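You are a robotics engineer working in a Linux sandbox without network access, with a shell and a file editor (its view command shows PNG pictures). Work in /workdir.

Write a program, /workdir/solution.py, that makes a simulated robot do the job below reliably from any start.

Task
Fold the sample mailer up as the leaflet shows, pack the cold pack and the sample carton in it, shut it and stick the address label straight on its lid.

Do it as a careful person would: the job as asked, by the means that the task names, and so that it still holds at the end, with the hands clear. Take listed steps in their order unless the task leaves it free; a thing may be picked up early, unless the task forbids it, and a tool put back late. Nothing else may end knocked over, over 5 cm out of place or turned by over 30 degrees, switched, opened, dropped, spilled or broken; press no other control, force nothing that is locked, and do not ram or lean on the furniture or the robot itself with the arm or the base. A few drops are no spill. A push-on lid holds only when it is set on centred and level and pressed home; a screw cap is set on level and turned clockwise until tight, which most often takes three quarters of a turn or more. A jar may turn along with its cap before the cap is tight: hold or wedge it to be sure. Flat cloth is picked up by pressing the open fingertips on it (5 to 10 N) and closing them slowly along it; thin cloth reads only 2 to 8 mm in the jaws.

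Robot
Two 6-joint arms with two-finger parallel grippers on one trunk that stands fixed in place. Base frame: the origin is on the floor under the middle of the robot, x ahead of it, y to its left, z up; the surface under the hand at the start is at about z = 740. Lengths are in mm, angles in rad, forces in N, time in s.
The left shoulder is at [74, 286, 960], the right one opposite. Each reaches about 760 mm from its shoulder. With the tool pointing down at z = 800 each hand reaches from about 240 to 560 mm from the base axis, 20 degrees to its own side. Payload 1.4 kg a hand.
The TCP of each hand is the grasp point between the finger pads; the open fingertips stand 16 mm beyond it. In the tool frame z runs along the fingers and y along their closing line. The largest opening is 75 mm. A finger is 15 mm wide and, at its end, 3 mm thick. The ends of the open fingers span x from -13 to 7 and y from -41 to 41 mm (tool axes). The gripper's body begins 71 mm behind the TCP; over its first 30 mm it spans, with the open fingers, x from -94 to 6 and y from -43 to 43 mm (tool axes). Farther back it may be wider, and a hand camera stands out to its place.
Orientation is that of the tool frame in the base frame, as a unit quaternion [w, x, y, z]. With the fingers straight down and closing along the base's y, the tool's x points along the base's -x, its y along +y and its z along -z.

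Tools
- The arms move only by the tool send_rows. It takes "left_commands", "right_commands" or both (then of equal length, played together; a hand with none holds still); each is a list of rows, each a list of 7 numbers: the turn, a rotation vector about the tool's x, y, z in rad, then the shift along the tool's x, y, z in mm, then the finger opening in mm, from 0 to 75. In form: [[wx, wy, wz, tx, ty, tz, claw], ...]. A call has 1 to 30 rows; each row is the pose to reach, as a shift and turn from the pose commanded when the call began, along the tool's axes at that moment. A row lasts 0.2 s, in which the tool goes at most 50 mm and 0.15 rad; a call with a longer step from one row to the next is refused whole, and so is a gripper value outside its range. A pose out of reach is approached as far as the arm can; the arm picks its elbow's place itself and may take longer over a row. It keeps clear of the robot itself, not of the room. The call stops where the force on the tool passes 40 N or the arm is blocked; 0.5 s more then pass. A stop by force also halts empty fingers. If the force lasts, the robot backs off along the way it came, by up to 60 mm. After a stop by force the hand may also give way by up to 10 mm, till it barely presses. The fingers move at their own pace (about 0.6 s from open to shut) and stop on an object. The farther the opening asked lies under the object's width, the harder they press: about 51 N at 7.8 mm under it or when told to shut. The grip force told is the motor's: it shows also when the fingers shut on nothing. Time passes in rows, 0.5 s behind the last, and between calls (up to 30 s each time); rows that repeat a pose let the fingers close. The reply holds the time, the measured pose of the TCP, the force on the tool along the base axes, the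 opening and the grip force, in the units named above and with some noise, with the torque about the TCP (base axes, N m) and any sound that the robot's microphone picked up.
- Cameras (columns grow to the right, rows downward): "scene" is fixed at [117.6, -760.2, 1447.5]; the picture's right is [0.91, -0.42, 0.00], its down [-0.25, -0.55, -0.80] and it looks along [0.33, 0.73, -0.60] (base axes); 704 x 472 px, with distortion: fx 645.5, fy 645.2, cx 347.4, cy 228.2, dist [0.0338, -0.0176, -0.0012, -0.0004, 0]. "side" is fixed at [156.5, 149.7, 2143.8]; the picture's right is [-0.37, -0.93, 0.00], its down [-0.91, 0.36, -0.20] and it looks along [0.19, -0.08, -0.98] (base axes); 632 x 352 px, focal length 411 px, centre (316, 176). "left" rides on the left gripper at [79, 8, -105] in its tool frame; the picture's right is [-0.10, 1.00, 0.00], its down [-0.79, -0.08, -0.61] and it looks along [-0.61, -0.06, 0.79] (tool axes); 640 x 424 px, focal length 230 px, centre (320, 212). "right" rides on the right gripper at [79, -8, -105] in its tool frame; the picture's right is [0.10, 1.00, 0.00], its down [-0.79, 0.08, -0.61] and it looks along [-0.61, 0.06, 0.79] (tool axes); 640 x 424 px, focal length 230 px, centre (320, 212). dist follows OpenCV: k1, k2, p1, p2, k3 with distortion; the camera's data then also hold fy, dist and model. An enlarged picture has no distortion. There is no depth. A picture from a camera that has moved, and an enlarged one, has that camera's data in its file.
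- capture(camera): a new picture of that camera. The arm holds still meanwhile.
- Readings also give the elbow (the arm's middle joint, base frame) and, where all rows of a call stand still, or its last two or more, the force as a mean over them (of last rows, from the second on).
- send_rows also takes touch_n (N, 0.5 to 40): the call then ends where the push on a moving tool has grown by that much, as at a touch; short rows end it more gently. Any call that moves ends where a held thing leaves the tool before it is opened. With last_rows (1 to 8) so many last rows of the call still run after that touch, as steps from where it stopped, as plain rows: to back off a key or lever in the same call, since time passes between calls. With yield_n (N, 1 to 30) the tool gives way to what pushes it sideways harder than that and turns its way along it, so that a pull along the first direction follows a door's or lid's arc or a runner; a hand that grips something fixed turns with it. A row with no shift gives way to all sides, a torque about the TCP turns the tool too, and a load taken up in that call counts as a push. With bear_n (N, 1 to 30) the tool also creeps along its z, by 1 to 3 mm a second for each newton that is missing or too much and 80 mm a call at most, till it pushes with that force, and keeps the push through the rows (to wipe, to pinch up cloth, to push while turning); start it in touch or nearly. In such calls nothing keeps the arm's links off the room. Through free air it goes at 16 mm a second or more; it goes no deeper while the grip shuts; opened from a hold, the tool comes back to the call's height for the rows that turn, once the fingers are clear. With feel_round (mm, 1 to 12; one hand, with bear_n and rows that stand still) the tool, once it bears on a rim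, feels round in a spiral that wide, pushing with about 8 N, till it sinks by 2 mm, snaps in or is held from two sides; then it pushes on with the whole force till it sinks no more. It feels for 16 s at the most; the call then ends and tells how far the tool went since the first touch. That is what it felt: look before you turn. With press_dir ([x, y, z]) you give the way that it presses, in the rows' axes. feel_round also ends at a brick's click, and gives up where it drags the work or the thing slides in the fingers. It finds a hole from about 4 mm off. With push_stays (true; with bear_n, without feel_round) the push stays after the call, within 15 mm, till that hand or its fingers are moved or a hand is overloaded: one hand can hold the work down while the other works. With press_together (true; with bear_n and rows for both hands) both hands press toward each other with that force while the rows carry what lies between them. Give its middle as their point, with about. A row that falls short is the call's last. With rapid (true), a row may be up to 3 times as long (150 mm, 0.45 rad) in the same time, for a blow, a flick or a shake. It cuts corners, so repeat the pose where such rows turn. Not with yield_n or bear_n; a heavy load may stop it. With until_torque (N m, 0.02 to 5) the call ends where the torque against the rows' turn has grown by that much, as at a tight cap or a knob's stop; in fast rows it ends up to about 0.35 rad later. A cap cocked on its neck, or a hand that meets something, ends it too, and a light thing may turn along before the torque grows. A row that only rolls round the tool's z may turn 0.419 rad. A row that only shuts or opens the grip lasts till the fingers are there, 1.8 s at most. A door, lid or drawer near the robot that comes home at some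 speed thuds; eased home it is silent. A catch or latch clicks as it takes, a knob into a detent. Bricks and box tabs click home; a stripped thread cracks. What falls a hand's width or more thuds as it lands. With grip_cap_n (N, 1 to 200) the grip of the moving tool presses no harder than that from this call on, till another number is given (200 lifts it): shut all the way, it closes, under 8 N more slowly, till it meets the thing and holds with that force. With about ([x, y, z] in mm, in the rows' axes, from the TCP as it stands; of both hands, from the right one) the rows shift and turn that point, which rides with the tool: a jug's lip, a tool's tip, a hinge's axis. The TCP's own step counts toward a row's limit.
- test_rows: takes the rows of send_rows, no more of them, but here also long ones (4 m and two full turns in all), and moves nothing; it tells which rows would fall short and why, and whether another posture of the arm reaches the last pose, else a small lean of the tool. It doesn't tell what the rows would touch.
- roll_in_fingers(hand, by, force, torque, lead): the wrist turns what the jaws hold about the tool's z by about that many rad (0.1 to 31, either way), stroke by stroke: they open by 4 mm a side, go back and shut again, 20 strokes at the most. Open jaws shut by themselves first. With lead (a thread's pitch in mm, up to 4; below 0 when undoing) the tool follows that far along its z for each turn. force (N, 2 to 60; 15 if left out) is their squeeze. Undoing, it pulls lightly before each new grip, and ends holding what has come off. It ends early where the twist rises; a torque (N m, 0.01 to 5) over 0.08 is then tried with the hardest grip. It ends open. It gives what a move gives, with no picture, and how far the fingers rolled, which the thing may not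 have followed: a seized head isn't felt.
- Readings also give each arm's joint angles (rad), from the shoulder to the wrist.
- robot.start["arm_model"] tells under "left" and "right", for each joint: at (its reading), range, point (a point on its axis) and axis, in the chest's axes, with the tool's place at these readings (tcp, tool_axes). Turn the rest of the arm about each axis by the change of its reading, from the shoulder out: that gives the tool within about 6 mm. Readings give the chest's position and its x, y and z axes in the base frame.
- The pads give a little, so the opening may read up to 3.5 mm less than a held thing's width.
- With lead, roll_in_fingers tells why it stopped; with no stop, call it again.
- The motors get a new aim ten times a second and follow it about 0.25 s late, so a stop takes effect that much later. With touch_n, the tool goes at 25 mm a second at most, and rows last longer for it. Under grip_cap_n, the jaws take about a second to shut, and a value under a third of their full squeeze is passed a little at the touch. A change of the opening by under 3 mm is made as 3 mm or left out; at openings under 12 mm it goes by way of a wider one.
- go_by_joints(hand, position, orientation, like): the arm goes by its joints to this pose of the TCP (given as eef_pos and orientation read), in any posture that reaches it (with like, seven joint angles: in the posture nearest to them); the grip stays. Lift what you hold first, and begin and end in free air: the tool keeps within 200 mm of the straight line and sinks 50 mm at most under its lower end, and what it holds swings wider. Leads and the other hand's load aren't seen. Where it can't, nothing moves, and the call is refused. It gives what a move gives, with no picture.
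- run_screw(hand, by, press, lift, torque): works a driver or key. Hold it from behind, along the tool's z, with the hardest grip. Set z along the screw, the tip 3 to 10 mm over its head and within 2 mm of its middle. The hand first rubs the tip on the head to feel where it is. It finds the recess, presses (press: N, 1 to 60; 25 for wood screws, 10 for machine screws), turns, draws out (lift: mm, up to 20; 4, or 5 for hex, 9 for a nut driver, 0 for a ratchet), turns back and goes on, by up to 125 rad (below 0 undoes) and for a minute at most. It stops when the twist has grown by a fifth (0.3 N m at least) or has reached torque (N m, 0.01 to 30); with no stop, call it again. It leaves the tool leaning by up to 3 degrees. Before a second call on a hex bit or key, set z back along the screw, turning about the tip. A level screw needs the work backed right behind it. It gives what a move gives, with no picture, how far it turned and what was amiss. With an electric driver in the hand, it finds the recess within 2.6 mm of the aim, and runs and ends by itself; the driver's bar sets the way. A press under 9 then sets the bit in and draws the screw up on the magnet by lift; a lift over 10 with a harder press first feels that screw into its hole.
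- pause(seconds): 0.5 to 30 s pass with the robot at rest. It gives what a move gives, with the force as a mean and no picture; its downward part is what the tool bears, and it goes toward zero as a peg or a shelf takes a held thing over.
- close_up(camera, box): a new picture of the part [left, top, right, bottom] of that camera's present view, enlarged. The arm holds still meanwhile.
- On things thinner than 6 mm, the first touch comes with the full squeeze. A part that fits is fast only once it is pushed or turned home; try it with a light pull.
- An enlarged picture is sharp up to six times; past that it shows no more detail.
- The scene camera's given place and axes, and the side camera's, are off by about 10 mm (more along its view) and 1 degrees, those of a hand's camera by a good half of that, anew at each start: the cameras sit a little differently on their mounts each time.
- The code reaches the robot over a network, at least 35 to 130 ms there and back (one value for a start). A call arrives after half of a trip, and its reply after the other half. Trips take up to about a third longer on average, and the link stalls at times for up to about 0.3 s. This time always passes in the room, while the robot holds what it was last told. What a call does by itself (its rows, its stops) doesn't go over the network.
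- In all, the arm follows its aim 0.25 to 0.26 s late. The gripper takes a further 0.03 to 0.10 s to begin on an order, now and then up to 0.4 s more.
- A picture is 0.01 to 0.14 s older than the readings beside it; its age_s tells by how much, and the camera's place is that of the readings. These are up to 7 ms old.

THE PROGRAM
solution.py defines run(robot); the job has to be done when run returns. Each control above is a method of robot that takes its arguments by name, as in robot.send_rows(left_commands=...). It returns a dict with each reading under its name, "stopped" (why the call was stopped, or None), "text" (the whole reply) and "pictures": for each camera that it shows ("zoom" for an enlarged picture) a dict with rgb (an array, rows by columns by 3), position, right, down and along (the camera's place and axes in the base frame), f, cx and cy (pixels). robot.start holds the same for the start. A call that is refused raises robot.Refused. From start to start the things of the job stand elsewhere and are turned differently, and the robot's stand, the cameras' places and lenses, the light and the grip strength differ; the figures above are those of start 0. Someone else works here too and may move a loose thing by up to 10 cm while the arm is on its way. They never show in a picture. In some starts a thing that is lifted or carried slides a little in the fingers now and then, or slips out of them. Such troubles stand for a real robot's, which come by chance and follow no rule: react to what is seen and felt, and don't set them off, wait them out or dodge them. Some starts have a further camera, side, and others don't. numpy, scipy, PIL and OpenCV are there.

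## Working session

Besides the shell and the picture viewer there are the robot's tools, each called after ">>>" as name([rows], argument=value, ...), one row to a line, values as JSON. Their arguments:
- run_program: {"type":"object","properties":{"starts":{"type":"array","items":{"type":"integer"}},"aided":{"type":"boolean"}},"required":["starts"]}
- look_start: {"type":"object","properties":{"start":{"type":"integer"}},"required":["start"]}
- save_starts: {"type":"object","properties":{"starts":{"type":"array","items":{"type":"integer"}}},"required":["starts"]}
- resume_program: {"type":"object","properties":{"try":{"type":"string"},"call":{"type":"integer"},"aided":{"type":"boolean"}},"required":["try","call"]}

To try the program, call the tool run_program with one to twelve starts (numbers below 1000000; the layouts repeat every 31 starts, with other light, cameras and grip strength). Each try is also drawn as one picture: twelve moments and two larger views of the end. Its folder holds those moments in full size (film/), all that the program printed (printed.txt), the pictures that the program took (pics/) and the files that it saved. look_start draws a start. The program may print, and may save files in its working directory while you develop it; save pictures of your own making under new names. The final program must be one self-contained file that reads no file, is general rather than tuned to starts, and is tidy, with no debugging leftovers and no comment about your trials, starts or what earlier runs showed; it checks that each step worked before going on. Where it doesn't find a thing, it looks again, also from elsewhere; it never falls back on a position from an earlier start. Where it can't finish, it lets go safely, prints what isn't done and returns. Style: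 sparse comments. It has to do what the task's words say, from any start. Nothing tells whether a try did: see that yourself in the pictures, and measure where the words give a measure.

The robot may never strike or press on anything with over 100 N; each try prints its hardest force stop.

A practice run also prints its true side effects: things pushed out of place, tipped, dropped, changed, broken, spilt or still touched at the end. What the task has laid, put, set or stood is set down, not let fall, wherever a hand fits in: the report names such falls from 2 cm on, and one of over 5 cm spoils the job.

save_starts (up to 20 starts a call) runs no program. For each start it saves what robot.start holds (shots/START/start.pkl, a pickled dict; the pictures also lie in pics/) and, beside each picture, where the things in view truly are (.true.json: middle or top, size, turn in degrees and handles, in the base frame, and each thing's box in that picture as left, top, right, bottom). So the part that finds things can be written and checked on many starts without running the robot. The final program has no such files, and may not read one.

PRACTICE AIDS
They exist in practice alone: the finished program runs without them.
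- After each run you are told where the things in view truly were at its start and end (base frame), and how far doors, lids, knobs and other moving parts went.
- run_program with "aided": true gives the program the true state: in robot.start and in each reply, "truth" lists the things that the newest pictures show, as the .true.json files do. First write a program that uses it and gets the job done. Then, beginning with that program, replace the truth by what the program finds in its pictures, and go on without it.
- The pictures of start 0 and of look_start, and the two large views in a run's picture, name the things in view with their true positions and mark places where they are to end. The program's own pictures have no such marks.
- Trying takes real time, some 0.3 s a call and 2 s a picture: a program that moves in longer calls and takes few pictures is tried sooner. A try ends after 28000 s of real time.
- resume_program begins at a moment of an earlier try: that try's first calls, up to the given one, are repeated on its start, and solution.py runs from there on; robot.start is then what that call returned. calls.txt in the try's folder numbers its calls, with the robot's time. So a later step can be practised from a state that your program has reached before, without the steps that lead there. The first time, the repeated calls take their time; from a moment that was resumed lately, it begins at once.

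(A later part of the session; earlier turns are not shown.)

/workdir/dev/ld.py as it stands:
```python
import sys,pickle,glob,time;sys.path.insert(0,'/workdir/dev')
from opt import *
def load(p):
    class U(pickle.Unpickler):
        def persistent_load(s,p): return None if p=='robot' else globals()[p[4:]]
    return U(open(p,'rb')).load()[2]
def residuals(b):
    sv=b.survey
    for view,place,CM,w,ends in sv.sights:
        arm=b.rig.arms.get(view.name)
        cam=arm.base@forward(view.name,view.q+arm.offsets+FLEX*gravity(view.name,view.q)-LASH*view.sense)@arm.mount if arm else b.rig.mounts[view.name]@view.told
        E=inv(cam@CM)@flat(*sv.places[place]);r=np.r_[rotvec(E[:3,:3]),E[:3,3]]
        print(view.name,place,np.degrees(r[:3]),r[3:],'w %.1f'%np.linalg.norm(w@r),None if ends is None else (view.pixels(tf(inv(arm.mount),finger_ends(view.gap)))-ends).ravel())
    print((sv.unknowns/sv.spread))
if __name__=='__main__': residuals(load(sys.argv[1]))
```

```bash
cd /workdir && cat src/h_setup.py; cat src/f_way.py
```

```text
# ---------------------------------------------------------------- making ready

def calibrate(b, count):
    """Measures arms and cameras on the blank where it lies; tells whether it has lain still meanwhile."""
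    b.survey.moved(b.M)
    b.survey.add_fixed()
    for hand in HANDS:
        b.survey.tour(hand, count, b.solids(hand))
        b.travel(hand, park(hand))
    b.survey.add_fixed()
    if not b.survey.solve():
        return False
    b.M = b.survey.blank()
    return True


def views_of_table(b):
    views = [b.rig.look(name) for name in b.rig.mounts]
    for hand in HANDS:
        b.travel(hand, aimed((300, 130 * SIDE[hand], 910), -75 * SIDE[hand], 10), 60)
        views.append(b.rig.look(hand))
        b.travel(hand, park(hand))
    return views


@insisting("the flat mailer could not be found")
def find_mailer(b):
    b.M = search_blank(b.rig.lenses.values() if b.M is None else views_of_table(b))[1]
    return calibrate(b, 6)


def note(b, name, T):
    _, length, width, height = THINGS[name]
    place = flat(*T[:2, 3], wrap(yaw_of(T) + 90, 180) - 90)
    b.things[name] = raised(place, height)
    if name == LABEL:
        b.room.blocks["feeder"] = Block(place @ shift(0, 61, 0), (60, 59), height)
        b.room.overhang = [solid(b.things[name], (-47, -24, -3), (47, 22, 3))]
        b.room.under = solid(b.things[name], (-47, -24, -height), (47, 22, 0))
    else:
        b.room.blocks[name] = Block(place, (length / 2, width / 2), 2 * height)


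def likely_places(b, hand, name, views):
    """Where to look for a thing: where it was last seen, round that, where other pictures show it, then all over."""
    if name in b.things:
        last = b.things[name][:2, 3]
        yield from (last + out * unit(last - shoulder(hand)[:2]) for out in (0, -80, 80))
        b.travel(hand, park(hand))
        views = [b.rig.look(camera) for camera in b.rig.mounts]
    yield from (T[:2, 3] for T in (sighting(view, name) for view in views) if T is not None)
    yield from (vec(x, y * SIDE[hand]) for y in (330, 500, 160, 0) for x in (300, 450, 600))


def find(b, name, views=()):
    """Finds a loose thing and measures its pose from close by."""
    hand = "right" if name == LABEL else "left"
    for place in likely_places(b, hand, name, views):
        for _ in range(3):
            above = overlook(b.solids(hand), hand, vec(*place, TABLE + THINGS[name][3]), 110)
            if above is None:
                break
            b.travel(hand, above, 60)
            T = sighting(b.rig.look(hand), name)
            if T is None:
                break
            if np.linalg.norm(T[:2, 3] - place) < 45:
                return note(b, name, T)
            place = T[:2, 3]
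    raise Trouble(f"the {name} could not be found")


def survey_room(b):
    for hand in HANDS:
        b.rig.jump(hand, park(hand))
    find_mailer(b)
    views = views_of_table(b)
    clear, edge = find_leaflet(views)
    if clear > 0.15:
        b.room.blocks["leaflet"] = Block(edge @ shift(150, 0, 0), (150, 240), 260)
    clear, edge = find_table_edge(views)
    if clear > 0.1:
        b.room.edge = edge
    find(b, LABEL, views)
    b.travel("right", park("right"))
    for name in GOODS:
        find(b, name, views)


def rate_site(room, poses, mailer, M):
    """About 1 where the joints, the arms and the mailer all have ample room with the mailer at M, under 0 where not."""
    joints = (min(margin(hand, M @ T) for hand, T, _ in poses) - 0.05) / 0.25
    if joints < 0:
        return joints - 2
    arms = np.vstack([body(hand, inverse(hand, M @ T), hull(claw)) for hand, T, claw in poses])
    fixed = room.overhang + [block.solid() for name, block in room.blocks.items() if name not in GOODS]
    rates = np.minimum(1, [joints, distances(arms, fixed) / 28, distances(arms, TRUNK) / 25,
                           distances(mailer, fixed + [room.under]) / 18 + 0.2, room.inland(tf(M, (0, -85, 0))[:2]) / 20])
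    return rates.min() + rates.mean() / 3 - abs(yaw_of(M) + 90) / 200


def slid(mailer, before, after):
    return np.vstack([tf(between(before, after, s), mailer) for s in (0.33, 0.67, 1)])


def note_swept(b):
    """Notes what hands and mailer will sweep over near the table."""
    swept = []
    for (poses, mailer), before, site in zip(b.stages, b.sites[:1] + b.sites, b.sites):
        swept += [slid(mailer, before, site)] + [tf(site @ T, hull(claw)) for _, T, claw in poses]
    b.swept = np.vstack([points[points[:, 2] < TABLE + 32] for points in swept])


def best_site(rate):
    """The place that is rated highest, and its rating: a coarse search, then a climb from the best few."""
    grid = [flat(x, y, yaw) for x in range(350, 441, 30) for y in range(-60, 221, 40) for yaw in (-100, -90, -80)]
    tops = sorted(((rate(M), M) for M in grid), key=lambda option: -option[0])[:3]
    for size in (1, 1, 0.5, 0.5):
        steps = size * np.vstack([np.eye(3), -np.eye(3)]) * (15, 20, 6)
        tops = [best([(score, M)] + [(rate(P), P) for P in (flat(*(*M[:2, 3], yaw_of(M)) + step) for step in steps)])
                for score, M in tops]
    return best(tops)


def choose_sites(b):
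    """Finds the best place for each stage of the job."""
    b.stages = Rehearsal([raise_walls, fold_ears, roll_sides, reach_inside, fold_flaps, shut_lid]).stages

    def rate(k, before, M):
        return rate_site(b.room, b.stages[k][0], slid(b.stages[k][1], before, M), M) - apart(before, M)[0] / 1500

    b.sites = 2 * [best_site(lambda M: min(rate(0, M, M), rate(1, M, M)) + 0.2 * np.clip(rate(2, M, M), 0, 1))[1]]
    for k in range(2, len(b.stages)):
        here = b.sites[-1]
        b.sites.append(best([(rate(k, here, here) + 0.1, here), best_site(lambda M: rate(k, here, M))])[1])
    note_swept(b)


GRIP = tool((3, 0, -6), 0, 29)


def grasp(T, solids):
    """How easy the better grasp of a thing at T is, and the thing's pose turned to suit it."""
    turned = [T @ pose(rz(flip)) for flip in (0, 180)]
    return best((ease("left", [P @ GRIP, raised(P @ GRIP, 60)], solids, hull(75, 24)), P) for P in turned)


def free_spot(b, name):
    """The best move of a thing, in a straight line over the table, to where it is out of the way and easy to grasp."""
    T, block = b.things[name], b.room.blocks[name]
    rim = np.pad(edge_points([rectangle(-1, 1, -1, 1) * block.half], 10)[0], ((0, 0), (0, 1)))
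    others = [beside for key, beside in b.room.blocks.items() if key != name]
    blank, options = mailer_points(b.M, b.angles), []
    for x in range(280, 640, 20):
        for y in np.arange(max(520, *(b.things[good][1, 3] for good in GOODS)), 180, -20):
            move = shift(x - T[0, 3], y - T[1, 3], 0)
            way = [Block(between(block.place, move @ block.place, s), block.half, 0) for s in np.linspace(0.2, 1, 9)]
            rims = np.array([tf(step.place, rim) for step in way])
            passing = min(*(beside.beside(rims).min() for beside in others), *(step.beside(blank).min() for step in way))
            room = min(beside.beside(rims[-1]).min() for beside in others)
            if b.room.inland(rims[-1, :, :2]).min() > 15:
                easy, clear = grasp(move @ T, b.room.solids(name))[0], way[-1].beside(b.swept).min()
                options.append((200 * min(0.6, easy) + 6 * min(passing, 15) + 2 * min(room, 40) + 5 * min(clear, 30)
                                - np.linalg.norm(move[:3, 3]) / 8, move))
    return best(options)[1]


def slide(b, name, move):
    """Slides a thing over the table with the fingertips on its top."""
    top = b.things[name][:3, 3] + THINGS[name][3] * UP
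    poses = [reaching("left", top + s * move[:3, 3], 0) for s in np.linspace(0, 1, 5)]
    push = (0.35 * unit(move[:3, 3]) - UP) * (12 if name == "cold pack" else 6)
    b.travel("left", raised(poses[0], 45), 0)
    b.rig.follow("left", [to(raised(poses[0], 10), 15, hold=2)], free=True)
    b.rig.follow("left", [to(poses[0], 4), to(force=push * UP, hold=1), *[to(P, 8, push) for P in poses[1:]],
                          to(force=-2 * UP), to(), to(raised(poses[-1], 40), 15)])
    note(b, name, move @ b.things[name])
    find(b, name)


def well_placed(b, name):
    return b.room.blocks[name].beside(b.swept).min() > 14 and grasp(b.things[name], b.room.solids(name))[0] > 0.25


def clear_goods(b):
    """Slides the goods out of the way of the folding, and to where the hand can take them."""
    for name in 3 * sorted(GOODS, key=lambda good: -b.things[good][1, 3]):
        if not well_placed(b, name):
            move = free_spot(b, name)
            if np.linalg.norm(move[:3, 3]) > 12:
                slide(b, name, move)


@insisting("the flat mailer was lost from sight")
def locate_blank(b, hand):
    above = overlook(b.solids(hand), hand, tf(b.M, (0, 30, 0)))
    b.travel(hand, park(hand) if above is None else above, 60)
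    view = b.rig.look(hand)
    found = find_blank(view, b.M)
    b.M = levelled(view.pose @ found[0]) if found else search_blank(views_of_table(b))[1]
    return found is not None


def drag(b, hand, poses):
    """Draws the fingertip along the table, pulling as hard as that takes."""
    for A, B in zip(poses, poses[1:]):
        way = unit((B - A)[:3, 3])
        for _ in range(4):
            b.rig.follow(hand, [to(B, 9, b.pull * way - 2.5 * UP)])
            b.pull = np.clip(b.pull + 0.8 * b.rig.shortfall(hand) @ way, 0.5, 8)
            if (B - b.rig.tip(hand))[:3, 3] @ way < (2 if B is poses[-1] else 8):
                break


def push_blank(b):
    """Makes the first stroke of the best way to the site."""
    for seat, side, path in plan_strokes(b.room, b.M, b.sites[1]):
        hand, poses = stroke_poses(b.room, b.M, seat, side, path)
        if hand:
            break
    else:
        raise Trouble("the flat mailer cannot be pushed into place")
    b.travel(other(hand), park(other(hand)))
    b.travel(hand, poses[0], 0)
    b.rig.follow(hand, [to(raised(poses[1], 14), 20), to(poses[1], 5)], free=True)
    b.M = b.M @ flat(*path[-1, :2], np.degrees(path[-1, 2]), 0)
    b.rig.follow(hand, [to(force=-3.5 * UP)])
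    drag(b, hand, poses[1:])
    clear = shift(*8 * b.M[:3, :2] @ side) @ poses[-1]
    b.rig.follow(hand, [to(clear, 8), to(raised(clear, 60), 20)])
    locate_blank(b, hand)


def on_site(b, within):
    distance, turn = apart(b.M, b.sites[1])
    return distance < within and 160 * turn < within


def push_to_site(b):
    locate_blank(b, "left")
    for within in range(10, 40, 2):
        if not on_site(b, within):
            push_blank(b)
    b.sites[0] = b.M


@insisting("the flat mailer does not come into place", 4)
def place_blank(b):
    clear_goods(b)
    push_to_site(b)
    if not on_site(b, 45):
        return False
    note_swept(b)
    for name in GOODS:
        find(b, name)
    clear_goods(b)
    b.travel("left", park("left"))
    return calibrate(b, 2) and on_site(b, 50)


# ---------------------------------------------------------------- ways through free air

def solid(T, low, high):
    """A box between two corners in the frame T: the inverse of its middle's pose, and its half sizes."""
    low, high = vec(*low), vec(*high)
    return inv(T @ shift(*(low + high) / 2)), abs(high - low) / 2


BEAM = solid(np.eye(4), (-75, -436, 805), (170, 436, 865))
TRUNK = [(BEAM[0], BEAM[1] + 11)] + [solid(shift(*shoulder(hand)), (-62, -62, -100), (62, 62, 50)) for hand in HANDS]
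TABLETOP = solid(np.eye(4), (0, -900, 600), (1200, 900, TABLE))


def mailer_solids(M, angles):
    panels = [solid(M @ frame(name, angles), (*outline.min(0), 0), (*outline.max(0), CARD))
              for name, (*_, outline) in PANELS.items()]
    return panels + [solid(M, (-88, -59, 0), (88, 59, 63))] if angles["lid"] > 80 else panels


def body(hand, q, points):
    """Points of the tip frame, and some on the wrist and forearm, in the base frame."""
    frames = links(hand, q)[0]
    wrist = [(x, y, z) for x in (230, 325) for y in (-38, 38) for z in (220, 290, 360)]
    forearm = [(x, y, z) for x in range(50, 250, 45) for y in (-35, 35) for z in (290, 360)]
    return np.vstack([tf(frames[-1] @ pose(DOWN, (221, 0, 67.7)), points), tf(frames[3], wrist), tf(frames[2], forearm)])


def distances(points, solids):
    """For each cloud of points, its least distance from the boxes, negative inside."""
    least = np.full(points.shape[:-2], np.inf)
    for F, half in solids:
        d = abs(tf(F, points)) - half
        least = np.minimum(least, (np.linalg.norm(np.maximum(d, 0), axis=-1) + np.minimum(d.max(-1), 0)).min(-1))
    return least


def ease(hand, poses, solids, points):
    """1 where the joints, the arm and these points of the hand have ample room in all poses, under 0 where they have none."""
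    joints = (min(margin(hand, T) for T in poses) - 0.05) / 0.3
    if joints < 0:
        return joints
    return min(1, joints, distances(np.array([body(hand, inverse(hand, T), points) for T in poses]), solids).min() / 25)


def cheapest_way(hand, A, B, vias, clearance):
    """The postures on the best way from A over the vias to B, and what its tight spots cost."""
    nodes = np.array([posture(hand, A), posture(hand, B)] + [inverse(hand, T) for T in vias if margin(hand, T) > 0.08])
    room = clearance(nodes)
    kept = np.r_[0, 1, 2 + np.flatnonzero(room[2:] > min(20, room[:2].min() + 5))]
    nodes, room = nodes[kept], np.minimum(room[kept], 28)
    tips = np.array([forward(hand, q)[:3, 3] for q in nodes])
    length = np.maximum(np.linalg.norm(tips - tips[:, None], axis=-1), 250 * abs(nodes - nodes[:, None]).max(-1)) + 30
    tight = np.full(length.shape, np.nan)

    def tightness(i, j):
        count = int(length[i, j] / 18) + 2
        for s in np.linspace(0, 1, count)[count // 2 % 4::4], np.linspace(0, 1, count):
            wanted = np.minimum(28, 0.15 * length[i, j] * np.minimum(s, 1 - s) + np.where(s < 0.5, room[i], room[j]) - 3)
            total = 3 * count * np.mean(np.maximum(0, wanted - clearance(nodes[i] + np.outer(s, nodes[j] - nodes[i]))) ** 2)
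            if total > 4000:
                break
        return total

    while True:
        before = dijkstra(length + np.nan_to_num(tight), indices=0, return_predecessors=True)[1]
        way = [1]
        while way[0] != 0:
            way.insert(0, before[way[0]])
        fresh = [(i, j) for i, j in zip(way, way[1:]) if np.isnan(tight[i, j])]
        if not fresh:
            return nodes[way[1:]], tight[way[:-1], way[1:]].sum()
        i, j = fresh[0]
        tight[i, j] = tight[j, i] = tightness(i, j)


def plan_way(hand, A, B, solids, gap, load=None):
    """Poses to swing through from A to B that leave room to the solids, B the last."""
    points = hull(gap) if load is None else np.vstack([hull(gap), load])
    rng, nodes = np.random.default_rng(1), []
    near = [park(hand)] + [shift(dx, 0, dz) @ backed(T, back) for T in (A, B) for dx, dz, back in (
        (0, 0, 40), (0, 0, 90), (0, 40, 0), (0, 100, 0), (0, 180, 0), (-70, 40, 0), (0, 60, 60))]
    for count, spread in ((60, 80), (90, 120)):
        vias = [shift(*rng.normal((-20, 60 * SIDE[hand], 70), spread)) @ between(A, B, rng.uniform()) for _ in range(count)]
        nodes, tight = cheapest_way(hand, A, B, near + vias + [forward(hand, q) for q in nodes[:-1]],
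                                    lambda postures: distances(np.array([body(hand, q, points) for q in postures]), solids))
        if tight < 500:
            break
    return [forward(hand, q) for q in nodes]
```

```bash
cd /workdir && ls runs/120_start148/ runs/120_start148/film; sed -n '370,400p' runs/120_start148/log.txt | cut -c1-600; grep -n -i 'site' runs/120_start148/log.txt | head; grep -c 'meet the other arm' runs/1[01]*/log.txt runs/120*/log.txt | grep -v ':0'
```

```text
runs/120_start148/:
calls.txt
ck_1.pkl
ck_10.pkl
ck_2.pkl
ck_3.pkl
ck_4.pkl
ck_5.pkl
ck_6.pkl
ck_7.pkl
ck_8.pkl
ck_9.pkl
film
film.png
l793.jpg
l795.jpg
l806.jpg
l813.jpg
l815.jpg
l817.jpg
l819.jpg
l821.jpg
log.txt
look125.pkl
look135.pkl
look148.pkl
look163.pkl
look179.pkl
look193.pkl
look210.pkl
look216.pkl
look229.pkl
look240.pkl
look247.pkl
look252.pkl
look274.pkl
look279.pkl
look287.pkl
look298.pkl
look313.pkl
look327.pkl
look337.pkl
look348.pkl
look363.pkl
look377.pkl
look387.pkl
look397.pkl
look407.pkl
look415.pkl
look434.pkl
look445.pkl
look454.pkl
look487.pkl
look495.pkl
look500.pkl
look513.pkl
look525.pkl
look529.pkl
look546.pkl
look556.pkl
look560.pkl
look579.pkl
look590.pkl
look594.pkl
look601.pkl
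look608.pkl
look623.pkl
look637.pkl
look650.pkl
look658.pkl
look664.pkl
look687.pkl
look700.pkl
look708.pkl
look714.pkl
look736.pkl
look742.pkl
look766.pkl
look771.pkl
look780.pkl
look799.pkl
look829.pkl
look857.pkl
pics
printed.txt
solution.py
stop423.jpg
stop467.jpg

runs/120_start148/film:
00_0s.png
01_62s.png
02_94s.png
03_166s.png
04_262s.png
05_409s.png
06_574s.png
07_792s.png
08_945s.png
09_1169s.png
10_1374s.png
11_1626s.png
   m457 roll_side r [-106  -12   80] lag [-1  1 -2] F [ 2  0 -1] g44 dq [ -5  26   8 -28 -29 -13] 
   m458 roll_side r [-78 -12  64] lag [6 2 4] F [ 1  0 -3] g44 dq [ 16  36 -23  35  13  -8] 
   m459 roll_side r [-77 -12  44] lag [ 0  1 -2] F [-2  0 -3] g44 dq [  3  46  -6  69  56 -20] 
  [460] roll_side ['right hand out of reach, approached as far as the arm can: row 8 (row 8: the arm would meet the other arm; short by 3.0 mm and 0.035 rad)'] 
   m460 roll_side r [-68 -12  22] lag [0 0 0] F [ 0  0 -2] g44 dq [  7  25 -20  19  14  16] 
  [461] roll_side ['right hand out of reach, approached as far as the arm can: row 1 (row 1: the arm would meet the other arm; short by 8.0 mm and 0.052 rad)'] 
   m461 roll_side r [-70 -14  19] lag [0 0 0] F [0 0 0] g36 dq [ -8 -30   9 -26 -18 -16] 
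  [462] roll_side ['right hand out of reach, approached as far as the arm can: row 1 (row 1: the arm would meet the other arm; short by 34.0 mm and 0.122 rad)'] 
   m462 roll_side r [-75 -14  19] lag [0 0 0] F [0 0 0] g26 dq [ -8 -30   9 -26 -18 -16] 
   m463 roll_side r [-85 -12  18] lag [-1  2 -1] F [0 0 0] g8 dq [-10 -44  44 -73 -16 -27] 
> seat_tabs 463 right
   m464 seat_tabs r [-85 -12  18] lag [-1  1 -1] F [0 0 0] g8 dq [-10 -44  44 -71 -16 -27] 
   m465 seat_tabs r [-85 -12   6] lag [ 2  6 -5] F [  0   0 -14] g8 dq [-12  95  89 -57 -30 -21] 
!! stop in seat_tabs<roll_side stopped in row 4 (right hand): the force on the tool passed its limit at 85 N (the readings are from after the
   m467 seat_tabs r [-85 -15   2] lag [0 0 0] F [0 0 0] g17 dq [0 0 0 0 0 0] 
   m468 seat_tabs r [-85 -15   2] lag [ 0 -2 -2] F [0 0 0] g8 dq [ -2 -26 -18  19 -13 -16] 
   m469 seat_tabs r [-85 -15   2] lag [ 0 -1 -2] F [0 0 0] g9 dq [ -4 -26 -18  17 -15 -16] 
   m470 seat_tabs r [-85 -12   6] lag [1 4 6] F [  0   0 -19] g9 dq [ -8 119  50  56  -1 -16] 
   m471 seat_tabs r [-85 -12  22] lag [4 0 3] F [0 0 0] g17 dq [ -3 -32 -32  29  13  -8] 
   m472 seat_tabs r [-85 -12  22] lag [3 0 3] F [0 0 0] g8 dq [ -3 -32 -30  29  16 -10] 
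   m473 seat_tabs r [-85 -12  22] lag [3 0 3] F [0 0 0] g9 dq [ -3 -32 -29  26  16 -10] 
  [474] seat_tabs ['heard: click, click'] click, click
   m474 seat_tabs r [-85 -12   6] lag [ 6  6 10] F [  0   0 -26] g9 dq [ -6 141  83  54 -18  -9] 
   m475 seat_tabs r [-85 -12   6] lag [3 1 4] F [  0   0 -10] g8 dq [-5 67 42  3  1 -8] 
   gaps 8.5 8.5
   m476 roll_sides r [-85 -36  77] lag [ 0 -3  2] F [0 0 0] g30 dq [  6 -39  -9  16  -1  11] 
   m478 shove r [-560 -151  200] lag [1 1 0] F [0 0 0] g30 dq [  0  13 -18  19 -14  -7] 
   m479 shove l [-86 -25   9] lag [-1  4  3] F [0 0 0] g8 dq [  6 -35  17   5  25  16] 
   m481 settle 2 [4.4 0.7 2.8] [ 0.5 -0.1  1.4]
   m482 shove l [-80 -15   4] lag [0 3 3] F [  0   0 -12] g8 dq [ -7  64  45  28  12 -11] 
   m483 lookout r [-101   -7  215] lag [-4  0  0] F [0 0 0] g60 dq [  1  24 -21 -18 -12 -12] 
33:sites (388 -30 -90.0) (388 -30 -90.0) (380 0 -90.0) (388 110 -90.0) (410 30 -90.0) (380 90 -90.0) (380 100 -80.0)
199:   m241 pull_to_site l [-42 -65  32] lag [-2  2 -5] F [ 0  0 -3] g3 dq [ 5 12 19 -5 40 -8] 
200:   m242 pull_to_site l [-86 -75  92] lag [-3 -1 -4] F [0 0 0] g38 dq [-11 -11  -8  23 -22 -20] 
202:  look 247 pull_to_site le ri sc si share 0.90 moved (-1.4 7.4 -1.8) err (0.1 0.8 -0.0) | LBE17 | off  2.0s
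runs/103_start71/log.txt:5
runs/111_start24/log.txt:6
runs/120_start148/log.txt:3
```

```bash
cd /workdir && grep -h -o 'force on the tool passed its limit at [0-9]* N' runs/1[01]*/log.txt runs/120*/log.txt | awk '{print $9}' | sort -n | tr '\n' ' '; echo; grep 'force on the tool passed' runs/1[01]*/log.txt runs/120*/log.txt | sed -E 's/stopped in row.*limit at//' | cut -c1-110; cat dev/harness.py 2>/dev/null | head -150; ls dev
```

```text
40 40 40 40 40 40 40 40 40 40 40 44 85 
runs/103_start65/log.txt:!! stop in seat_tabs<roll_side  40 N (the readings are from after the
runs/110_start132/log.txt:!! stop in roll_sides<run  40 N (the readings are from after the 
runs/110_start135/log.txt:!! stop in roll_sides<run  40 N (the readings are from after the 
runs/110_start16/log.txt:!! stop in roll_sides<run  40 N (the readings are from after the 
runs/110_start21/log.txt:!! stop in roll_sides<run  40 N (the readings are from after the 
runs/111_start15/log.txt:!! stop in recover<take_front  40 N (the readings are from after the 
runs/111_start21/log.txt:!! stop in take_front<pull_to_site  40 N (the readings are from after the 
runs/111_start24/log.txt:!! stop in seat_tabs<seat_tabs  44 N (the readings are from after the
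runs/116_start117/log.txt:!! stop in roll_sides<run  40 N (the readings are from after the 
runs/116_start118/log.txt:!! stop in raise_back<raise_walls  40 N (the readings are from after the
runs/120_start147/log.txt:!! stop in take_front<raise_walls  40 N (the readings are from after the 
runs/120_start148/log.txt:!! stop in seat_tabs<roll_side  85 N (the readings are from after the
runs/120_start150/log.txt:!! stop in roll_sides<run  40 N (the readings are from after the 

# ---- development harness
from scipy.optimize import least_squares
import pickle,base64,zlib,time,sys,io,traceback
np.set_printoptions(precision=1,suppress=True,linewidth=200)
T0=time.time();_print=print;LOGF=open('log.txt','w');NOTES=[]
def print(*a): _print(*a,file=LOGF,flush=True)
def flag(*a): print('!!',*a);NOTES.append('[%d] '%ROBOT.n+' '.join(map(str,a)))
class Counted:
    def __init__(s,robot,n=0): s._r=robot;s.n=n;s.start=robot.start;s.Refused=robot.Refused;s.truth={};s.last={};s.pics=0
    def shot(s,tag):
        s.n+=1;r=s._r.capture(camera='scene');cv2.imwrite(f'{tag}{s.n:03d}.jpg',r['pictures']['scene']['rgb'][:,:,::-1],[1,92])
    def __getattr__(s,k):
        def f(**a):
            s.n+=1;r=getattr(s._r,k)(**a)
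            if k in('capture','close_up'):
                s.pics+=1;s.last={t['name'].replace('sample mailer ',''):t for t in r.get('truth') or []};s.truth.update(s.last);RECENT.update(s.last)
            elif k!='pause': RECENT.clear()
            if r.get('stopped'):
                flag('stop in',stack(),str(r['stopped'])[:110]);s.shot('stop')
            x=[l for l in r['text'].split('\n') if not l.startswith(('left_','right_','chest','t:','left joints','right joints','stopped','stops so far','heard: nothing')) and 'f, cx and cy' not in l and l]
            if x and k in('send_rows','pause','go_by_joints'):
                print('  [%d]'%s.n,stack(1),str(x)[:260],r.get('heard',''))
                if 'reach' in str(x) or 'leant' in str(x): NOTES.append('[%d] %s %s'%(s.n,stack(1),str(x).replace('out of reach, approached as far as the arm can','')[:130]))
            return r
        return f
RECENT={}
def stack(n=2):
    f=sys._getframe();L=[]
    while f:
        if f.f_code.co_name not in('stack','f','follow','do','hold','approach','let_go','carry','travel','lift_off','sweep','repeated','<genexpr>','send','logged','look','fit_mailer','g','sighting','sight_near'): L.append(f.f_code.co_name)
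        f=f.f_back
    return '<'.join(L[:n])
class Pk(pickle.Pickler):
    def persistent_id(s,o):
        if isinstance(o,Counted): return 'robot'
        if isinstance(o,type) and o.__name__ in globals() and globals()[o.__name__] is o: return 'cls:'+o.__name__
def checkpoint(name,b):
    with open(f'ck_{name}.pkl','wb') as f: Pk(f).dump((ROBOT.n,name,b))
    print('CK',name,'call',ROBOT.n,'pics',ROBOT.pics,'%.0fs'%(time.time()-T0))
LONG={'front wall':'front','back wall':'back','lid':'lid','tuck flap':'tuck'}
for _h in HANDS: LONG.update({_h+' front ear':_h+' front ear',_h+' back ear':_h+' back ear',_h+' outer wall':_h+' outer',_h+' wall top':_h+' top',_h+' inner wall':_h+' inner',_h+' lid wing':_h+' wing'})
def short(c): return {'front':'FW','back':'BW','lid':'LID','tuck':'TK'}.get(c) or ''.join(w[0].upper() for w in c.split())
def true_state(t):
    A={LONG[k]:v['now'] for k,v in t.items() if k in LONG};m=t.get('sample mailer')
    if m is None: return None,A
    P=[vec(0,0,0)];Q=[vec(*m['centre'])]
    for k,v in t.items():
        p=LONG.get(k,'')
        if p.endswith('outer'): P.append(vec(PANELS[p][1][0],0,0));Q.append(v['pivot'])
        if p in('front','back'): P.append(vec(0,PANELS[p][1][1],0));Q.append(v['pivot'])
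        if p.endswith('inner') and p.replace('inner','outer') in A and p.replace('inner','top') in A: P.append(spot(p,A,PANELS[p][1][0],0));Q.append(v['pivot'])
    P,Q=np.array(P,float),np.array(Q,float)
    x=least_squares(lambda x:np.r_[(tf(flat(*x),P)-Q)[:,:2].ravel(),wrap(x[2]-m['yaw'])],[*m['centre'][:2],m['yaw']]).x
    return flat(*x),A
def fmt(T): return '(%.0f %.0f %.1f)'%(*T[:2,3],yaw_of(T))
def fmt1(T): return '(%.1f %.1f %.1f)'%(*T[:2,3],yaw_of(T))
def angs(A): return ' '.join(f'{short(c)}{A[c]:.0f}' for c in CREASES if c in A and abs(A[c])>1.5)
def wh(b,h,tag=''): print(' ',tag,h,'goal',b.goal(h)[:3,3],'is',b.tip(h)[:3,3],'F',b.axes(h).T@b.rig.reply[h+'_wrist_force'],'gap',b.rig.arms[h].gap)
def snap(b,tag='',cam='scene',room=60):
    v=b.rig.zoom(cam,np.vstack([mailer_points(b.M,b.angles)+d for d in room*np.vstack([np.eye(3),-np.eye(3)[:2]])]))
    if v: cv2.imwrite(f's{ROBOT.n:03d}_{tag}.jpg',v.rgb[:,:,::-1],[1,92])
    M,A=true_state(RECENT);print('  snap',tag,ROBOT.n,fmt1(inv(b.M)@b.off@M) if M is not None else '',angs(A))
def logged(step,args):
    b=args[0]
    if isinstance(b,Rehearsal): return step(*args)
    name=step.__name__+''.join('_'+a.split()[0] for a in args[1:] if isinstance(a,str))
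    if 'hold' not in name: print('>',name,ROBOT.n)
    try: ok=step(*args)
    except Miss as e: flag('miss',name,e);raise
    if not ok: flag('failed',name,'gaps',b.gap('left'),b.gap('right'),angs(b.angles))
    return ok
_fit=fit_mailer
def fit_mailer(views,M0,A0,loose,far=False):
    t=time.time();M,A,share=_fit(views,M0,A0,loose,far);TM,TA=true_state(RECENT);b=BENCH
    if TM is not None: TM=b.off@TM
    if 'keep' in FLAGS:
        V=[dict(v.__dict__,rgb=cv2.imencode('.png',v.rgb)[1]) for v in views];pickle.dump((V,M0,A0,loose,far,TM,TA,stack(),M,A,share),open(f'look{ROBOT.n:03d}.pkl','wb'))
    bad={c:A[c]-TA[c] for c in TA if abs(A[c]-TA[c])>(5 if c in loose or c in('front','back','lid') else 12)};D=inv(TM)@M if TM is not None else np.eye(4)
    print('  look',ROBOT.n,stack(1),''.join(v.name[:2]+' ' for v in views)+'share %.2f'%share,'moved',fmt1(inv(M0)@M),'err',fmt1(D) if TM is not None else '?','|',angs(TA or A),'| off',' '.join(f'{short(c)}{d:+.0f}' for c,d in bad.items()),'%.1fs'%(time.time()-t))
    if bad or np.linalg.norm(D[:2,3])>3.5 or abs(yaw_of(D))>2 or share<=.52:
        if 'quiet' not in FLAGS: flag('look',stack(1),'%.2f'%share,fmt1(D),' '.join(f'{short(c)}{d:+.0f}' for c,d in bad.items()))
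    if 'truth' in FLAGS: return M if TM is None else TM,{**A0,**TA},1
    return M,A,share
_calibrate=calibrate
def calibrate(b,count):
    ok=_calibrate(b,count);M=true_state(RECENT)[0]
    if ok and M is not None: b.off=b.M@inv(M)
    print('calibrated',ok,fmt(b.M),'vs true',fmt1(inv(M)@b.M) if M is not None else '');return ok
_sighting=sighting
def sighting(view,name,near=None):
    T=_sighting(view,name,near);t=ROBOT.last.get(name)
    if view.name in HANDS and stack(1)!='<listcomp>':
        o='  sight %d %s %s '%(ROBOT.n,stack(1),name)+(fmt(T) if T is not None else 'none')
        if t:
            X=BENCH.off@flat(*t['centre'][:2],t['yaw']);o+=' true %s z%.0f tilt %s'%(fmt(X),t['centre'][2],t.get('tilt'))
        print(o)
    return T
def traced(name,after=None):
    f=globals()[name]
    def g(b,*a):
        if isinstance(b,Rehearsal): return f(b,*a)
        print('>',name,ROBOT.n,*[x for x in a if isinstance(x,(str,int))]);r=f(b,*a)
        if after: print('  ',after(b,*a))
        return r
    globals()[name]=g
traced('push_blank',lambda b:'%s true %s'%(fmt(b.M),ROBOT.last.get('sample mailer',{}).get('centre')))
traced('slide',lambda b,n,m:'%s by %s now %s'%(n,m[:2,3],fmt(b.things[n])))
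for _n in('fold_flap','release_flap','peel_label','turn_mailer','seat_tabs','put_down'): traced(_n,lambda b,*a:'gaps %s %s'%(b.gap('left'),b.gap('right')))
def run(robot):
    global ROBOT,BENCH
    ROBOT=Counted(robot);k0=0
    if STATE:
        class U(pickle.Unpickler):
            def persistent_load(s,p): return ROBOT if p=='robot' else globals()[p[4:]]
        ROBOT.n,k0,b=U(io.BytesIO(zlib.decompress(base64.b64decode(STATE)))).load()
    else: b=Bench(ROBOT);b.off=np.eye(4)
    BENCH=b;end='done';b.__dict__.setdefault('fetching',False)
    if STATE and 'under' not in b.room.__dict__: note(b,LABEL,b.things[LABEL])
    for a in b.rig.arms.values(): a.__dict__.setdefault('trim',np.zeros(6))
    try:
        if 'experiment' in globals(): return experiment(b)
        for k,(name,step) in enumerate(STEPS):
            if k0<=k<int(FLAGS.get('stop',99)):
                print('=====',k,name);step(b)
                for v in b.rig.lenses.values(): v.rgb=None
                if k==0: print('leaflet',fmt(b.room.blocks['leaflet'].place@shift(-150,0,0)),'edge',fmt(b.room.edge))
                if k==1: print('sites',*map(fmt,b.sites))
                checkpoint(k+1,b)
        if 'stop' not in FLAGS: withdraw(b)
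    except Exception as e:
        end='ENDED in %d %s: %r'%(k if 'k' in locals() else -1,name if 'k' in locals() else '',e);print(traceback.format_exc())
        if not isinstance(e,Trouble): end+=traceback.format_exc()[-500:]
        else:
            snap(b,'end')
            try: withdraw(b)
            except Exception as e2: end+=' withdraw: %r'%e2
    finally:
        print(end);_print('\n'.join(NOTES[-12:]));_print(end,'calls',ROBOT.n,'pics',ROBOT.pics,'%.0fs'%(time.time()-T0))
_do=Bench.do
def do(b,hand,legs,*a,**k):
    r=_do(b,hand,legs,*a,**k)
    if not isinstance(b,Rehearsal) and any(x and x in FLAGS.get('trace','').split(',') for x in stack(3).split('<')):
        n=ROBOT.n;v=b.rig.zoom(FLAGS.get('cam','scene'),np.vstack([mailer_points(b.M,b.angles)+d for d in 20*np.vstack([np.eye(3),-np.eye(3)[:2]])]))
        if v: cv2.imwrite(f't{n:03d}.jpg',v.rgb[:,:,::-1],[1,92])
        M,A=true_state(RECENT);arm=b.rig.arms[hand]
        print('   %d %s'%(n,hand[0]),b.goal(hand)[:3,3].round().astype(int),'lag',(b.goal(hand)-b.tip(hand))[:3,3].round().astype(int),'F',b.axes(hand).T@arm.force,'g%.0f'%arm.gap,fmt(inv(b.M)@b.off@M) if M is not None else '',angs(A))
    return r
Bench.do=do
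_follow=Rig.follow
beam.py
bot0.py
build.py
cal16.pkl
calfit.py
calfit2.py
chk.py
common.py
dry.py
e1.py
e10.py
e11.py
e12.py
e13.py
e14.py
e15.py
e16.py
e17.py
e18.py
e19.py
e2.py
e20.py
e21.py
e22.py
e23.py
e24.py
e25.py
e26.py
e27.py
e28.py
e29.py
e3.py
e30.py
e31.py
e32.py
e33.py
e34.py
e35.py
e36.py
e37.py
e38.py
e39.py
e4.py
e40.py
e41.py
e5.py
e6.py
e7.py
e8.py
e9.py
ed.py
fr.py
harness.py
harness_old.py
kin.py
kin0.py
labl.sh
lay.py
ld.py
lg.sh
lib0.py
lk.py
mont.py
opt.py
outline.py
pc.py
pinch.py
pl.py
rect.py
rooms.py
t_back.py
t_bw.py
t_cal.py
t_choose.py
t_cp.py
t_find.py
t_fit.py
t_foot.py
t_fr.py
t_goods.py
t_goods2.py
t_in.py
t_in2.py
t_in3.py
t_items.py
t_lab.py
t_lab2.py
t_lab3.py
t_lay.py
t_limit.py
t_map.py
t_over.py
t_pose.py
t_press.py
t_push.py
t_rect.py
t_seat.py
t_self.py
t_sight.py
t_sites.py
t_tab.py
t_things.py
t_way.py
tri.py
vis0.py
x1.py
x2.py
x3.py
```

View /workdir/runs/120_start148/stop467.jpg

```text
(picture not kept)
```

```bash
cd /workdir && grep -n -B4 -A8 'meet the other' runs/111_start24/log.txt | cut -c1-220 | head -70; grep -n -B2 -A3 'meet the other' runs/103_start71/log.txt | cut -c1-220 | head -40; for r in runs/116_* runs/120_*; do echo $r $(grep '^sites' $r/log.txt); done; cat dev/t_self.py | head -40
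```

```text
380-   m447 roll_side r [-89 -12  94] lag [-2  3  0] F [ 1  0 -1] g0 dq [  9  23 -27  23   8  13] 
381-   m448 roll_side r [-106  -12   80] lag [-1  2  0] F [ 2  0 -1] g44 dq [ -3  20  10 -22 -20  -7] 
382-   m449 roll_side r [-78 -12  64] lag [2 2 2] F [ 1  0 -3] g44 dq [ 14  35 -15  34  16  -9] 
383-   m450 roll_side r [-77 -12  44] lag [ 0  1 -2] F [-2  0 -3] g44 dq [  4  45  -4  65  56 -21] 
384:  [451] roll_side ['right hand out of reach, approached as far as the arm can: row 8 (row 8: the arm would meet the other arm; short by 4.0 mm and 0.035 rad)'] 
385-   m451 roll_side r [-68 -12  23] lag [0 0 0] F [ 0  0 -2] g44 dq [ 10  25 -21  18  15  19] 
386:  [452] roll_side ['right hand out of reach, approached as far as the arm can: row 1 (row 1: the arm would meet the other arm; short by 9.0 mm and 0.052 rad)'] 
387-   m452 roll_side r [-72 -16  19] lag [0 0 0] F [0 0 0] g35 dq [ -7 -33  15 -28 -18 -13] 
388:  [453] roll_side ['right hand out of reach, approached as far as the arm can: row 2 (row 2: the arm would meet the other arm; short by 26.0 mm and 0.07 rad)'] 
389-   m453 roll_side r [-75 -17  18] lag [0 0 0] F [0 0 0] g28 dq [ -7 -33  15 -28 -18 -13] 
390-   m454 roll_side r [-85 -12  18] lag [1 3 0] F [0 0 0] g8 dq [-13 -52  57 -87 -26 -27] 
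391-   m455 seat_tabs r [-85 -12  18] lag [0 3 0] F [ 0  0 -1] g8 dq [-13 -43  50 -72 -23 -23] 
392-!! stub seat right 1 
393-   m456 roll_side r [-85 -45 113] lag [-1  5 24] F [0 0 0] g44 dq [  -3 -111   13   -3    7    1] 
394-   m458 lookout r [-101   -7  215] lag [ 0  1 -1] F [0 0 0] g60 dq [ -8 -24 -27  23 -18 -22] 
395-  look 462 roll_side le ri sc si share 0.85 moved (-0.1 -0.3 0.1) err (-0.5 -0.4 -0.2) | FW90 BW88 LFE90 LBE90 LO90 LT81 LI100 | off  2.4s
396-  look 466 roll_side le ri sc si share 0.84 moved (0.0 -0.0 -0.0) err (-0.4 -0.4 -0.2) | FW90 BW88 LFE90 LBE90 LO90 LT81 LI100 | off  2.4s
--
400-   m467 right_again r [-151  -35   93] lag [-2  1 -2] F [0 0 0] g75 dq [  6 -23  14 -21  23  19] 
401-   m468 right_again r [-99 -12  52] lag [-1 -1  0] F [0 0 0] g75 dq [  8  17 -18 -27  19  17] 
402-   m469 right_again r [-72 -12  52] lag [-1  2 -4] F [4 0 0] g44 dq [ 24 -23 -33 -29  -8   5] 
403-   m470 roll_side r [-77 -12  44] lag [-2 -1 -4] F [ 0  0 -1] g44 dq [  8  34 -19  33  31 -12] 
404:  [471] roll_side ['right hand out of reach, approached as far as the arm can: row 8 (row 8: the arm would meet the other arm; short by 4.0 mm and 0.052 rad)'] 
405-   m471 roll_side r [-70 -16  17] lag [0 0 0] F [ 0  0 -2] g44 dq [  9  24 -22  20  18  19] 
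406:  [472] roll_side ['right hand out of reach, approached as far as the arm can: row 1 (row 1: the arm would meet the other arm; short by 5.0 mm and 0.052 rad)'] 
407-   m472 roll_side r [-72 -18  15] lag [0 0 0] F [0 0 0] g36 dq [ -8 -33  14 -26 -18 -16] 
408:  [473] roll_side ['right hand out of reach, approached as far as the arm can: row 3 (row 3: the arm would meet the other arm; short by 19.0 mm and 0.035 rad)'] 
409-   m473 roll_side r [-79 -15  18] lag [0 0 0] F [0 0 0] g29 dq [ -8 -33  14 -26 -18 -16] 
410-   m474 roll_side r [-85 -12  18] lag [1 1 0] F [0 0 0] g9 dq [-16 -60  67 -90 -42 -27] 
411-> seat_tabs 474 right
412-   m475 seat_tabs r [-85 -12  18] lag [1 1 0] F [0 0 0] g9 dq [-16 -58  62 -84 -40 -17] 
413-!! stop in seat_tabs<seat_tabs stopped in row 5 (right hand): the force on the tool passed its limit at 44 N (the readings are from after the
414-  [477] seat_tabs ['heard: click, click'] click, click
415-   m477 seat_tabs r [-85 -12   5] lag [0 0 0] F [  0   0 -14] g10 dq [0 0 0 0 0 0] 
416-   m478 seat_tabs r [-85 -12   5] lag [1 2 2] F [  0   0 -10] g9 dq [ -6  73  42  -2 -27 -19] 
552-   m658 lay_label r [13 17 67] lag [3 2 5] F [ 0  0 -8] g0 dq [  6  63  50  14  42 -16] 
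553-  label 659 [21.1  4.3 74. ] 2.2 tilt 20
554:  [660] lay_label ['left hand out of reach, approached as far as the arm can: row 23 (row 23: the arm would meet the other arm; short by 5.0 mm and 0.0 rad)'] 
555-   m660 lay_label l [ 84 -28 107] lag [0 0 0] F [0 0 0] g12 dq [  4 -25 -24  23 -27  15] J4:0.02
556-  label 661 [20.   3.4 76. ] 2.2 tilt 26
557-   m662 lay_label r [13 17 97] lag [ 0 -2  2] F [0 0 0] g0 dq [  7 -35 -15  17   6  -5] 
558-  label 663 [23.1  4.  64. ] 3.2 tilt 2
559:  [665] lay_label ['left hand out of reach, approached as far as the arm can: row 4 (row 4: the arm would meet the other arm; short by 14.0 mm and 0.035 rad)'] 
560-   m665 lay_label l [ 30  26 127] lag [0 0 0] F [0 0 0] g12 dq [  2  25  11 -20  16  17] J4:0.09
561:  [667] lay_label ['left hand out of reach, approached as far as the arm can: row 1 (row 1: the arm would meet the other arm; short by 33.0 mm and 0.105 rad)'] 
562-   m667 lay_label l [ 25  28 124] lag [0 0 0] F [0 0 0] g12 dq [  2 -29  11  23 -18  17] J4:0.04
563-Traceback (most recent call last):
564-  File "solution.py", line 2894, in run
--
582-
583-  snap end 668 (-0.8 0.0 0.1) BW91 LID91 TK88 LBE90 LT90 LI89 LW103 RO90 RT90 RI90 RW89
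584:  [670] withdraw ['left hand out of reach, approached as far as the arm can: row 1 (row 1: the arm would meet the other arm; short by 31.0 mm and 0.087 rad)'] 
585-   m670 withdraw l [ 22  23 113] lag [0 0 0] F [0 0 0] g75 dq [  2 -29  11  23 -18  17] J4:0.06
586:  [672] withdraw ['left hand out of reach, approached as far as the arm can: row 1 (row 1: the arm would meet the other arm; short by 13.0 mm and 0.035 rad)'] 
587-   m672 withdraw l [ 17  22 110] lag [0 0 0] F [0 0 0] g75 dq [  2  25 -21  23 -18  17] J4:0.06
588-ENDED in 9 sticking the label on: Trouble('the left hand was stopped on its way') withdraw: Trouble('the left hand was stopped on its way')
runs/116_start112 sites (395 10 -90.0) (395 10 -90.0) (395 30 -90.0) (395 70 -90.0) (410 30 -90.0) (380 140 -90.0) (380 110 -80.0)
runs/116_start117 sites (395 0 -90.0) (395 0 -90.0) (380 10 -90.0) (388 110 -90.0) (410 30 -90.0) (410 30 -100.0) (380 100 -80.0)
runs/116_start118 sites (395 -20 -90.0) (395 -20 -90.0) (388 0 -90.0) (388 90 -90.0) (410 30 -90.0) (410 140 -90.0) (380 110 -80.0)
runs/116_start122 sites (380 -120 -80.0) (380 -120 -80.0) (395 -80 -86.0) (395 50 -90.0) (425 50 -83.0) (425 50 -90.0) (380 70 -80.0)
runs/116_start123 sites (395 -20 -90.0) (395 -20 -90.0) (395 -20 -90.0) (395 110 -90.0) (410 30 -90.0) (380 60 -90.0) (380 110 -80.0)
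runs/116_start128 sites (440 20 -83.0) (440 20 -83.0) (440 20 -83.0) (425 20 -90.0) (410 20 -90.0) (410 20 -90.0) (388 80 -77.0)
runs/116_start132 sites (388 120 -80.0) (388 120 -80.0) (388 120 -80.0) (388 120 -90.0) (410 30 -90.0) (388 100 -90.0) (380 100 -80.0)
runs/116_start144 sites (372 40 -90.0) (372 40 -90.0) (372 60 -90.0) (402 80 -90.0) (418 70 -86.0) (410 140 -80.0) (380 110 -80.0)
runs/116_start149 sites (395 -20 -90.0) (395 -20 -90.0) (395 0 -90.0) (395 90 -90.0) (410 30 -90.0) (410 140 -90.0) (380 110 -80.0)
runs/116_start180 sites (395 -20 -90.0) (395 -20 -90.0) (395 0 -90.0) (395 90 -90.0) (410 30 -90.0) (410 140 -90.0) (380 110 -80.0)
runs/116_start40 sites (380 50 -90.0) (380 50 -90.0) (380 50 -90.0) (418 -80 -97.0) (418 -80 -90.0) (418 -80 -90.0) (372 70 -84.0)
runs/116_start48 sites (395 -20 -90.0) (395 -20 -90.0) (395 -20 -90.0) (388 -10 -90.0) (410 -10 -90.0) (410 -10 -90.0) (380 70 -80.0)
runs/120_start145 sites (425 100 -80.0) (425 100 -80.0) (402 120 -90.0) (402 170 -90.0) (425 130 -80.0) (410 150 -100.0) (395 140 -74.0)
runs/120_start146 sites (395 -40 -90.0) (395 -40 -90.0) (395 -40 -90.0) (395 70 -90.0) (410 -10 -90.0) (410 -10 -90.0) (380 80 -80.0)
runs/120_start147 sites (388 120 -80.0) (388 120 -80.0) (388 120 -80.0) (388 120 -90.0) (410 30 -90.0) (402 140 -90.0) (380 110 -80.0)
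runs/120_start148 sites (388 -30 -90.0) (388 -30 -90.0) (380 0 -90.0) (388 110 -90.0) (410 30 -90.0) (380 90 -90.0) (380 100 -80.0)
runs/120_start149 sites (395 -20 -90.0) (395 -20 -90.0) (395 0 -90.0) (395 90 -90.0) (410 30 -90.0) (410 140 -90.0) (380 110 -80.0)
runs/120_start150 sites (440 20 -83.0) (440 20 -83.0) (440 20 -83.0) (440 40 -91.0) (440 20 -86.0) (440 80 -90.0) (425 100 -80.0)
runs/120_start151 sites (388 -20 -90.0) (388 -20 -90.0) (388 -20 -90.0) (395 140 -90.0) (425 130 -80.0) (425 130 -90.0) (380 110 -80.0)
runs/120_start152 sites (388 -10 -90.0) (388 -10 -90.0) (388 20 -90.0) (388 80 -90.0) (410 30 -90.0) (402 160 -90.0) (380 110 -80.0)
runs/120_start155 sites (440 60 -80.0) (440 60 -80.0) (440 60 -80.0) (432 80 -90.0) (432 80 -83.0) (425 80 -90.0) (380 80 -80.0)
runs/120_start156 sites (440 20 -83.0) (440 20 -83.0) (440 20 -83.0) (410 40 -90.0) (410 40 -90.0) (410 40 -90.0) (395 80 -77.0)
runs/120_start157 sites (440 60 -80.0) (440 60 -80.0) (440 60 -80.0) (425 130 -90.0) (425 130 -80.0) (425 160 -90.0) (395 110 -77.0)
runs/120_start158 sites (440 20 -83.0) (440 20 -83.0) (440 20 -83.0) (432 40 -90.0) (410 30 -90.0) (410 100 -90.0) (388 100 -77.0)
import sys,re;sys.path.insert(0,'/workdir/dev')
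from ld import *
D=[x for r in('098_start0','098_start3') for x in pickle.load(open(f'/workdir/runs/{r}/self.pkl','rb'))]
PAIRS=[];CLEAR=[];odd=0
for hand,seq,text in D:
    h=other(hand);m=re.search(r'(\w+) hand would fall short.*?\(row (\d+): (.*?); short by (\S+) mm',text)
    if not m: CLEAR.append({hand:seq[hand][-1],h:seq[h][-1]});continue
    r=int(m[2])-1
    if m[1]!=h or r<6 or 'other arm' not in m[3] or text.count('would fall')>1: odd+=1;continue
    A,B=forward(h,seq[h][r-1]),forward(h,seq[h][r]);s=1-float(m[4])/apart(A,B)[0]
    PAIRS.append({hand:seq[hand][-1],h:seq[h][r-1]+(seq[h][r]-seq[h][r-1])*np.clip(s,0,1)})
def arm(h,q):
    a=Arm(h);a.q=q;a.gap=0;a.error=lambda *x:0;return a
def dist(p):
    o=[]
    for h in HANDS:
        P=body(h,p[h],hull(0));S=arm(other(h),p[other(h)]).solids()
        d=np.array([distances(P[:,None],[s]) for s in S]);i,j=np.unravel_index(d.argmin(),d.shape);o.append((d.min(),h,i,j))
    return o
if __name__=='__main__':
    print(len(PAIRS),len(CLEAR),odd);H=hull(0);n=len(H)
    R=[dist(p) for p in PAIRS];d=np.array([min(r)[0] for r in R]);print(np.percentile(d,[0,5,25,50,75,90,95,99,100]))
    for r in sorted(R,key=lambda r:-min(r)[0])[:25]:
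        x=min(r);print('%.0f'%x[0],x[1],'solid',x[2],H[x[3]] if x[3]<n else x[3]-n, '%.0f'%max(r)[0])
    print(np.percentile([min(dist(p))[0] for p in CLEAR],[0,5,25,50]))
```

```bash
cd /workdir && cat dev/ld.py; sed -n 1,200p src/a_geom.py | grep -n -A22 '^def tool\|^def links\|^def hull' | head -90; cat > dev/t_gap.py <<'E'
import sys,re,glob;sys.path.insert(0,'/workdir/dev')
from t_self import *
E
timeout 300 python dev/t_self.py
```

```text
import sys,pickle,glob,time;sys.path.insert(0,'/workdir/dev')
from opt import *
def load(p):
    class U(pickle.Unpickler):
        def persistent_load(s,p): return None if p=='robot' else globals()[p[4:]]
    return U(open(p,'rb')).load()[2]
def residuals(b):
    sv=b.survey
    for view,place,CM,w,ends in sv.sights:
        arm=b.rig.arms.get(view.name)
        cam=arm.base@forward(view.name,view.q+arm.offsets+FLEX*gravity(view.name,view.q)-LASH*view.sense)@arm.mount if arm else b.rig.mounts[view.name]@view.told
        E=inv(cam@CM)@flat(*sv.places[place]);r=np.r_[rotvec(E[:3,:3]),E[:3,3]]
        print(view.name,place,np.degrees(r[:3]),r[3:],'w %.1f'%np.linalg.norm(w@r),None if ends is None else (view.pixels(tf(inv(arm.mount),finger_ends(view.gap)))-ends).ravel())
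    print((sv.unknowns/sv.spread))
if __name__=='__main__': residuals(load(sys.argv[1]))
141:def links(hand, q):
142-    """The links' displacements from the reference posture, and the joints' points and axes."""
143-    s = SIDE[hand]
144-    axes = np.array([[0, 0, -s], [0, 1, 0], [0, 1, 0], [0, 1, 0], [s, 0, 0], [0, 0, s]], float)
145-    T, frames, points, dirs = pose(p=shoulder(hand)), [], [], []
146-    for P, axis, angle in zip(JOINTS, axes, q - Q0):
147-        points.append(tf(T, P))
148-        dirs.append(T[:3, :3] @ axis)
149-        R = rot(axis * angle)
150-        T = T @ pose(R, P - R @ P)
151-        frames.append(T)
152-    return frames, np.array(points), np.array(dirs)
153-
154-
155-def forward(hand, q):
156-    return links(hand, q)[0][-1] @ pose(DOWN, (221, 0, 67.7))
157-
158-
159-def inverse(hand, T):
160-    s, R = SIDE[hand], T[:3, :3]
161-    W = T[:3, 3] - 44 * R[:, 0] - 182.3 * R[:, 2] - shoulder(hand)
162-    azimuth = np.arctan2(W[1], W[0])
163-    L = rot([0, 0, -azimuth]) @ R @ DOWN
189 275 56
[-32.5 -25.9 -21.8 -20.7 -17.5 -11.9 -10.1  -6.   -3.9]
-4 right solid 1 [  7.  -0. -32.] -3
-5 right solid 8 [ -19.   52. -117.] -5
-6 left solid 4 [  7.  -0. -32.] -6
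-7 left solid 1 [  7.    6.2 -16. ] -7
-7 left solid 1 [  7.   -6.2 -16. ] -3
-7 right solid 1 [  7.    9.4 -32. ] -7
-7 left solid 1 [  7.   -9.4 -32. ] -6
-9 left solid 8 [   6.  -52. -117.] -8
-9 right solid 8 [ -19.   52. -117.] -7
-10 left solid 5 [-69. -52. -87.] -10
-10 left solid 8 [   6.  -52. -117.] -5
-10 left solid 2 [  7.   14.2 -56. ] -7
-10 left solid 8 [  95.  -20. -109.] -7
-11 right solid 6 [  7.  19. -80.] -10
-11 right solid 8 [ -69.  -52. -117.] -8
-11 left solid 5 [-19. -52. -87.] -4
-12 left solid 6 [  63.   20. -109.] -11
-12 right solid 6 [  6. -26. -87.] -10
-12 right solid 6 [  7.   15.8 -64. ] -11
-12 left solid 6 [  63.   20. -109.] -12
-13 right solid 6 [  7.   14.2 -56. ] -9
-14 right solid 6 [ -94.   52. -117.] -8
-14 left solid 8 [ -94.   26. -117.] -8
-14 left solid 6 [  63.   20. -109.] -13
-14 left solid 6 [  63.   20. -137.] -11
[-22.3 -22.  -16.3 -10.7]
```

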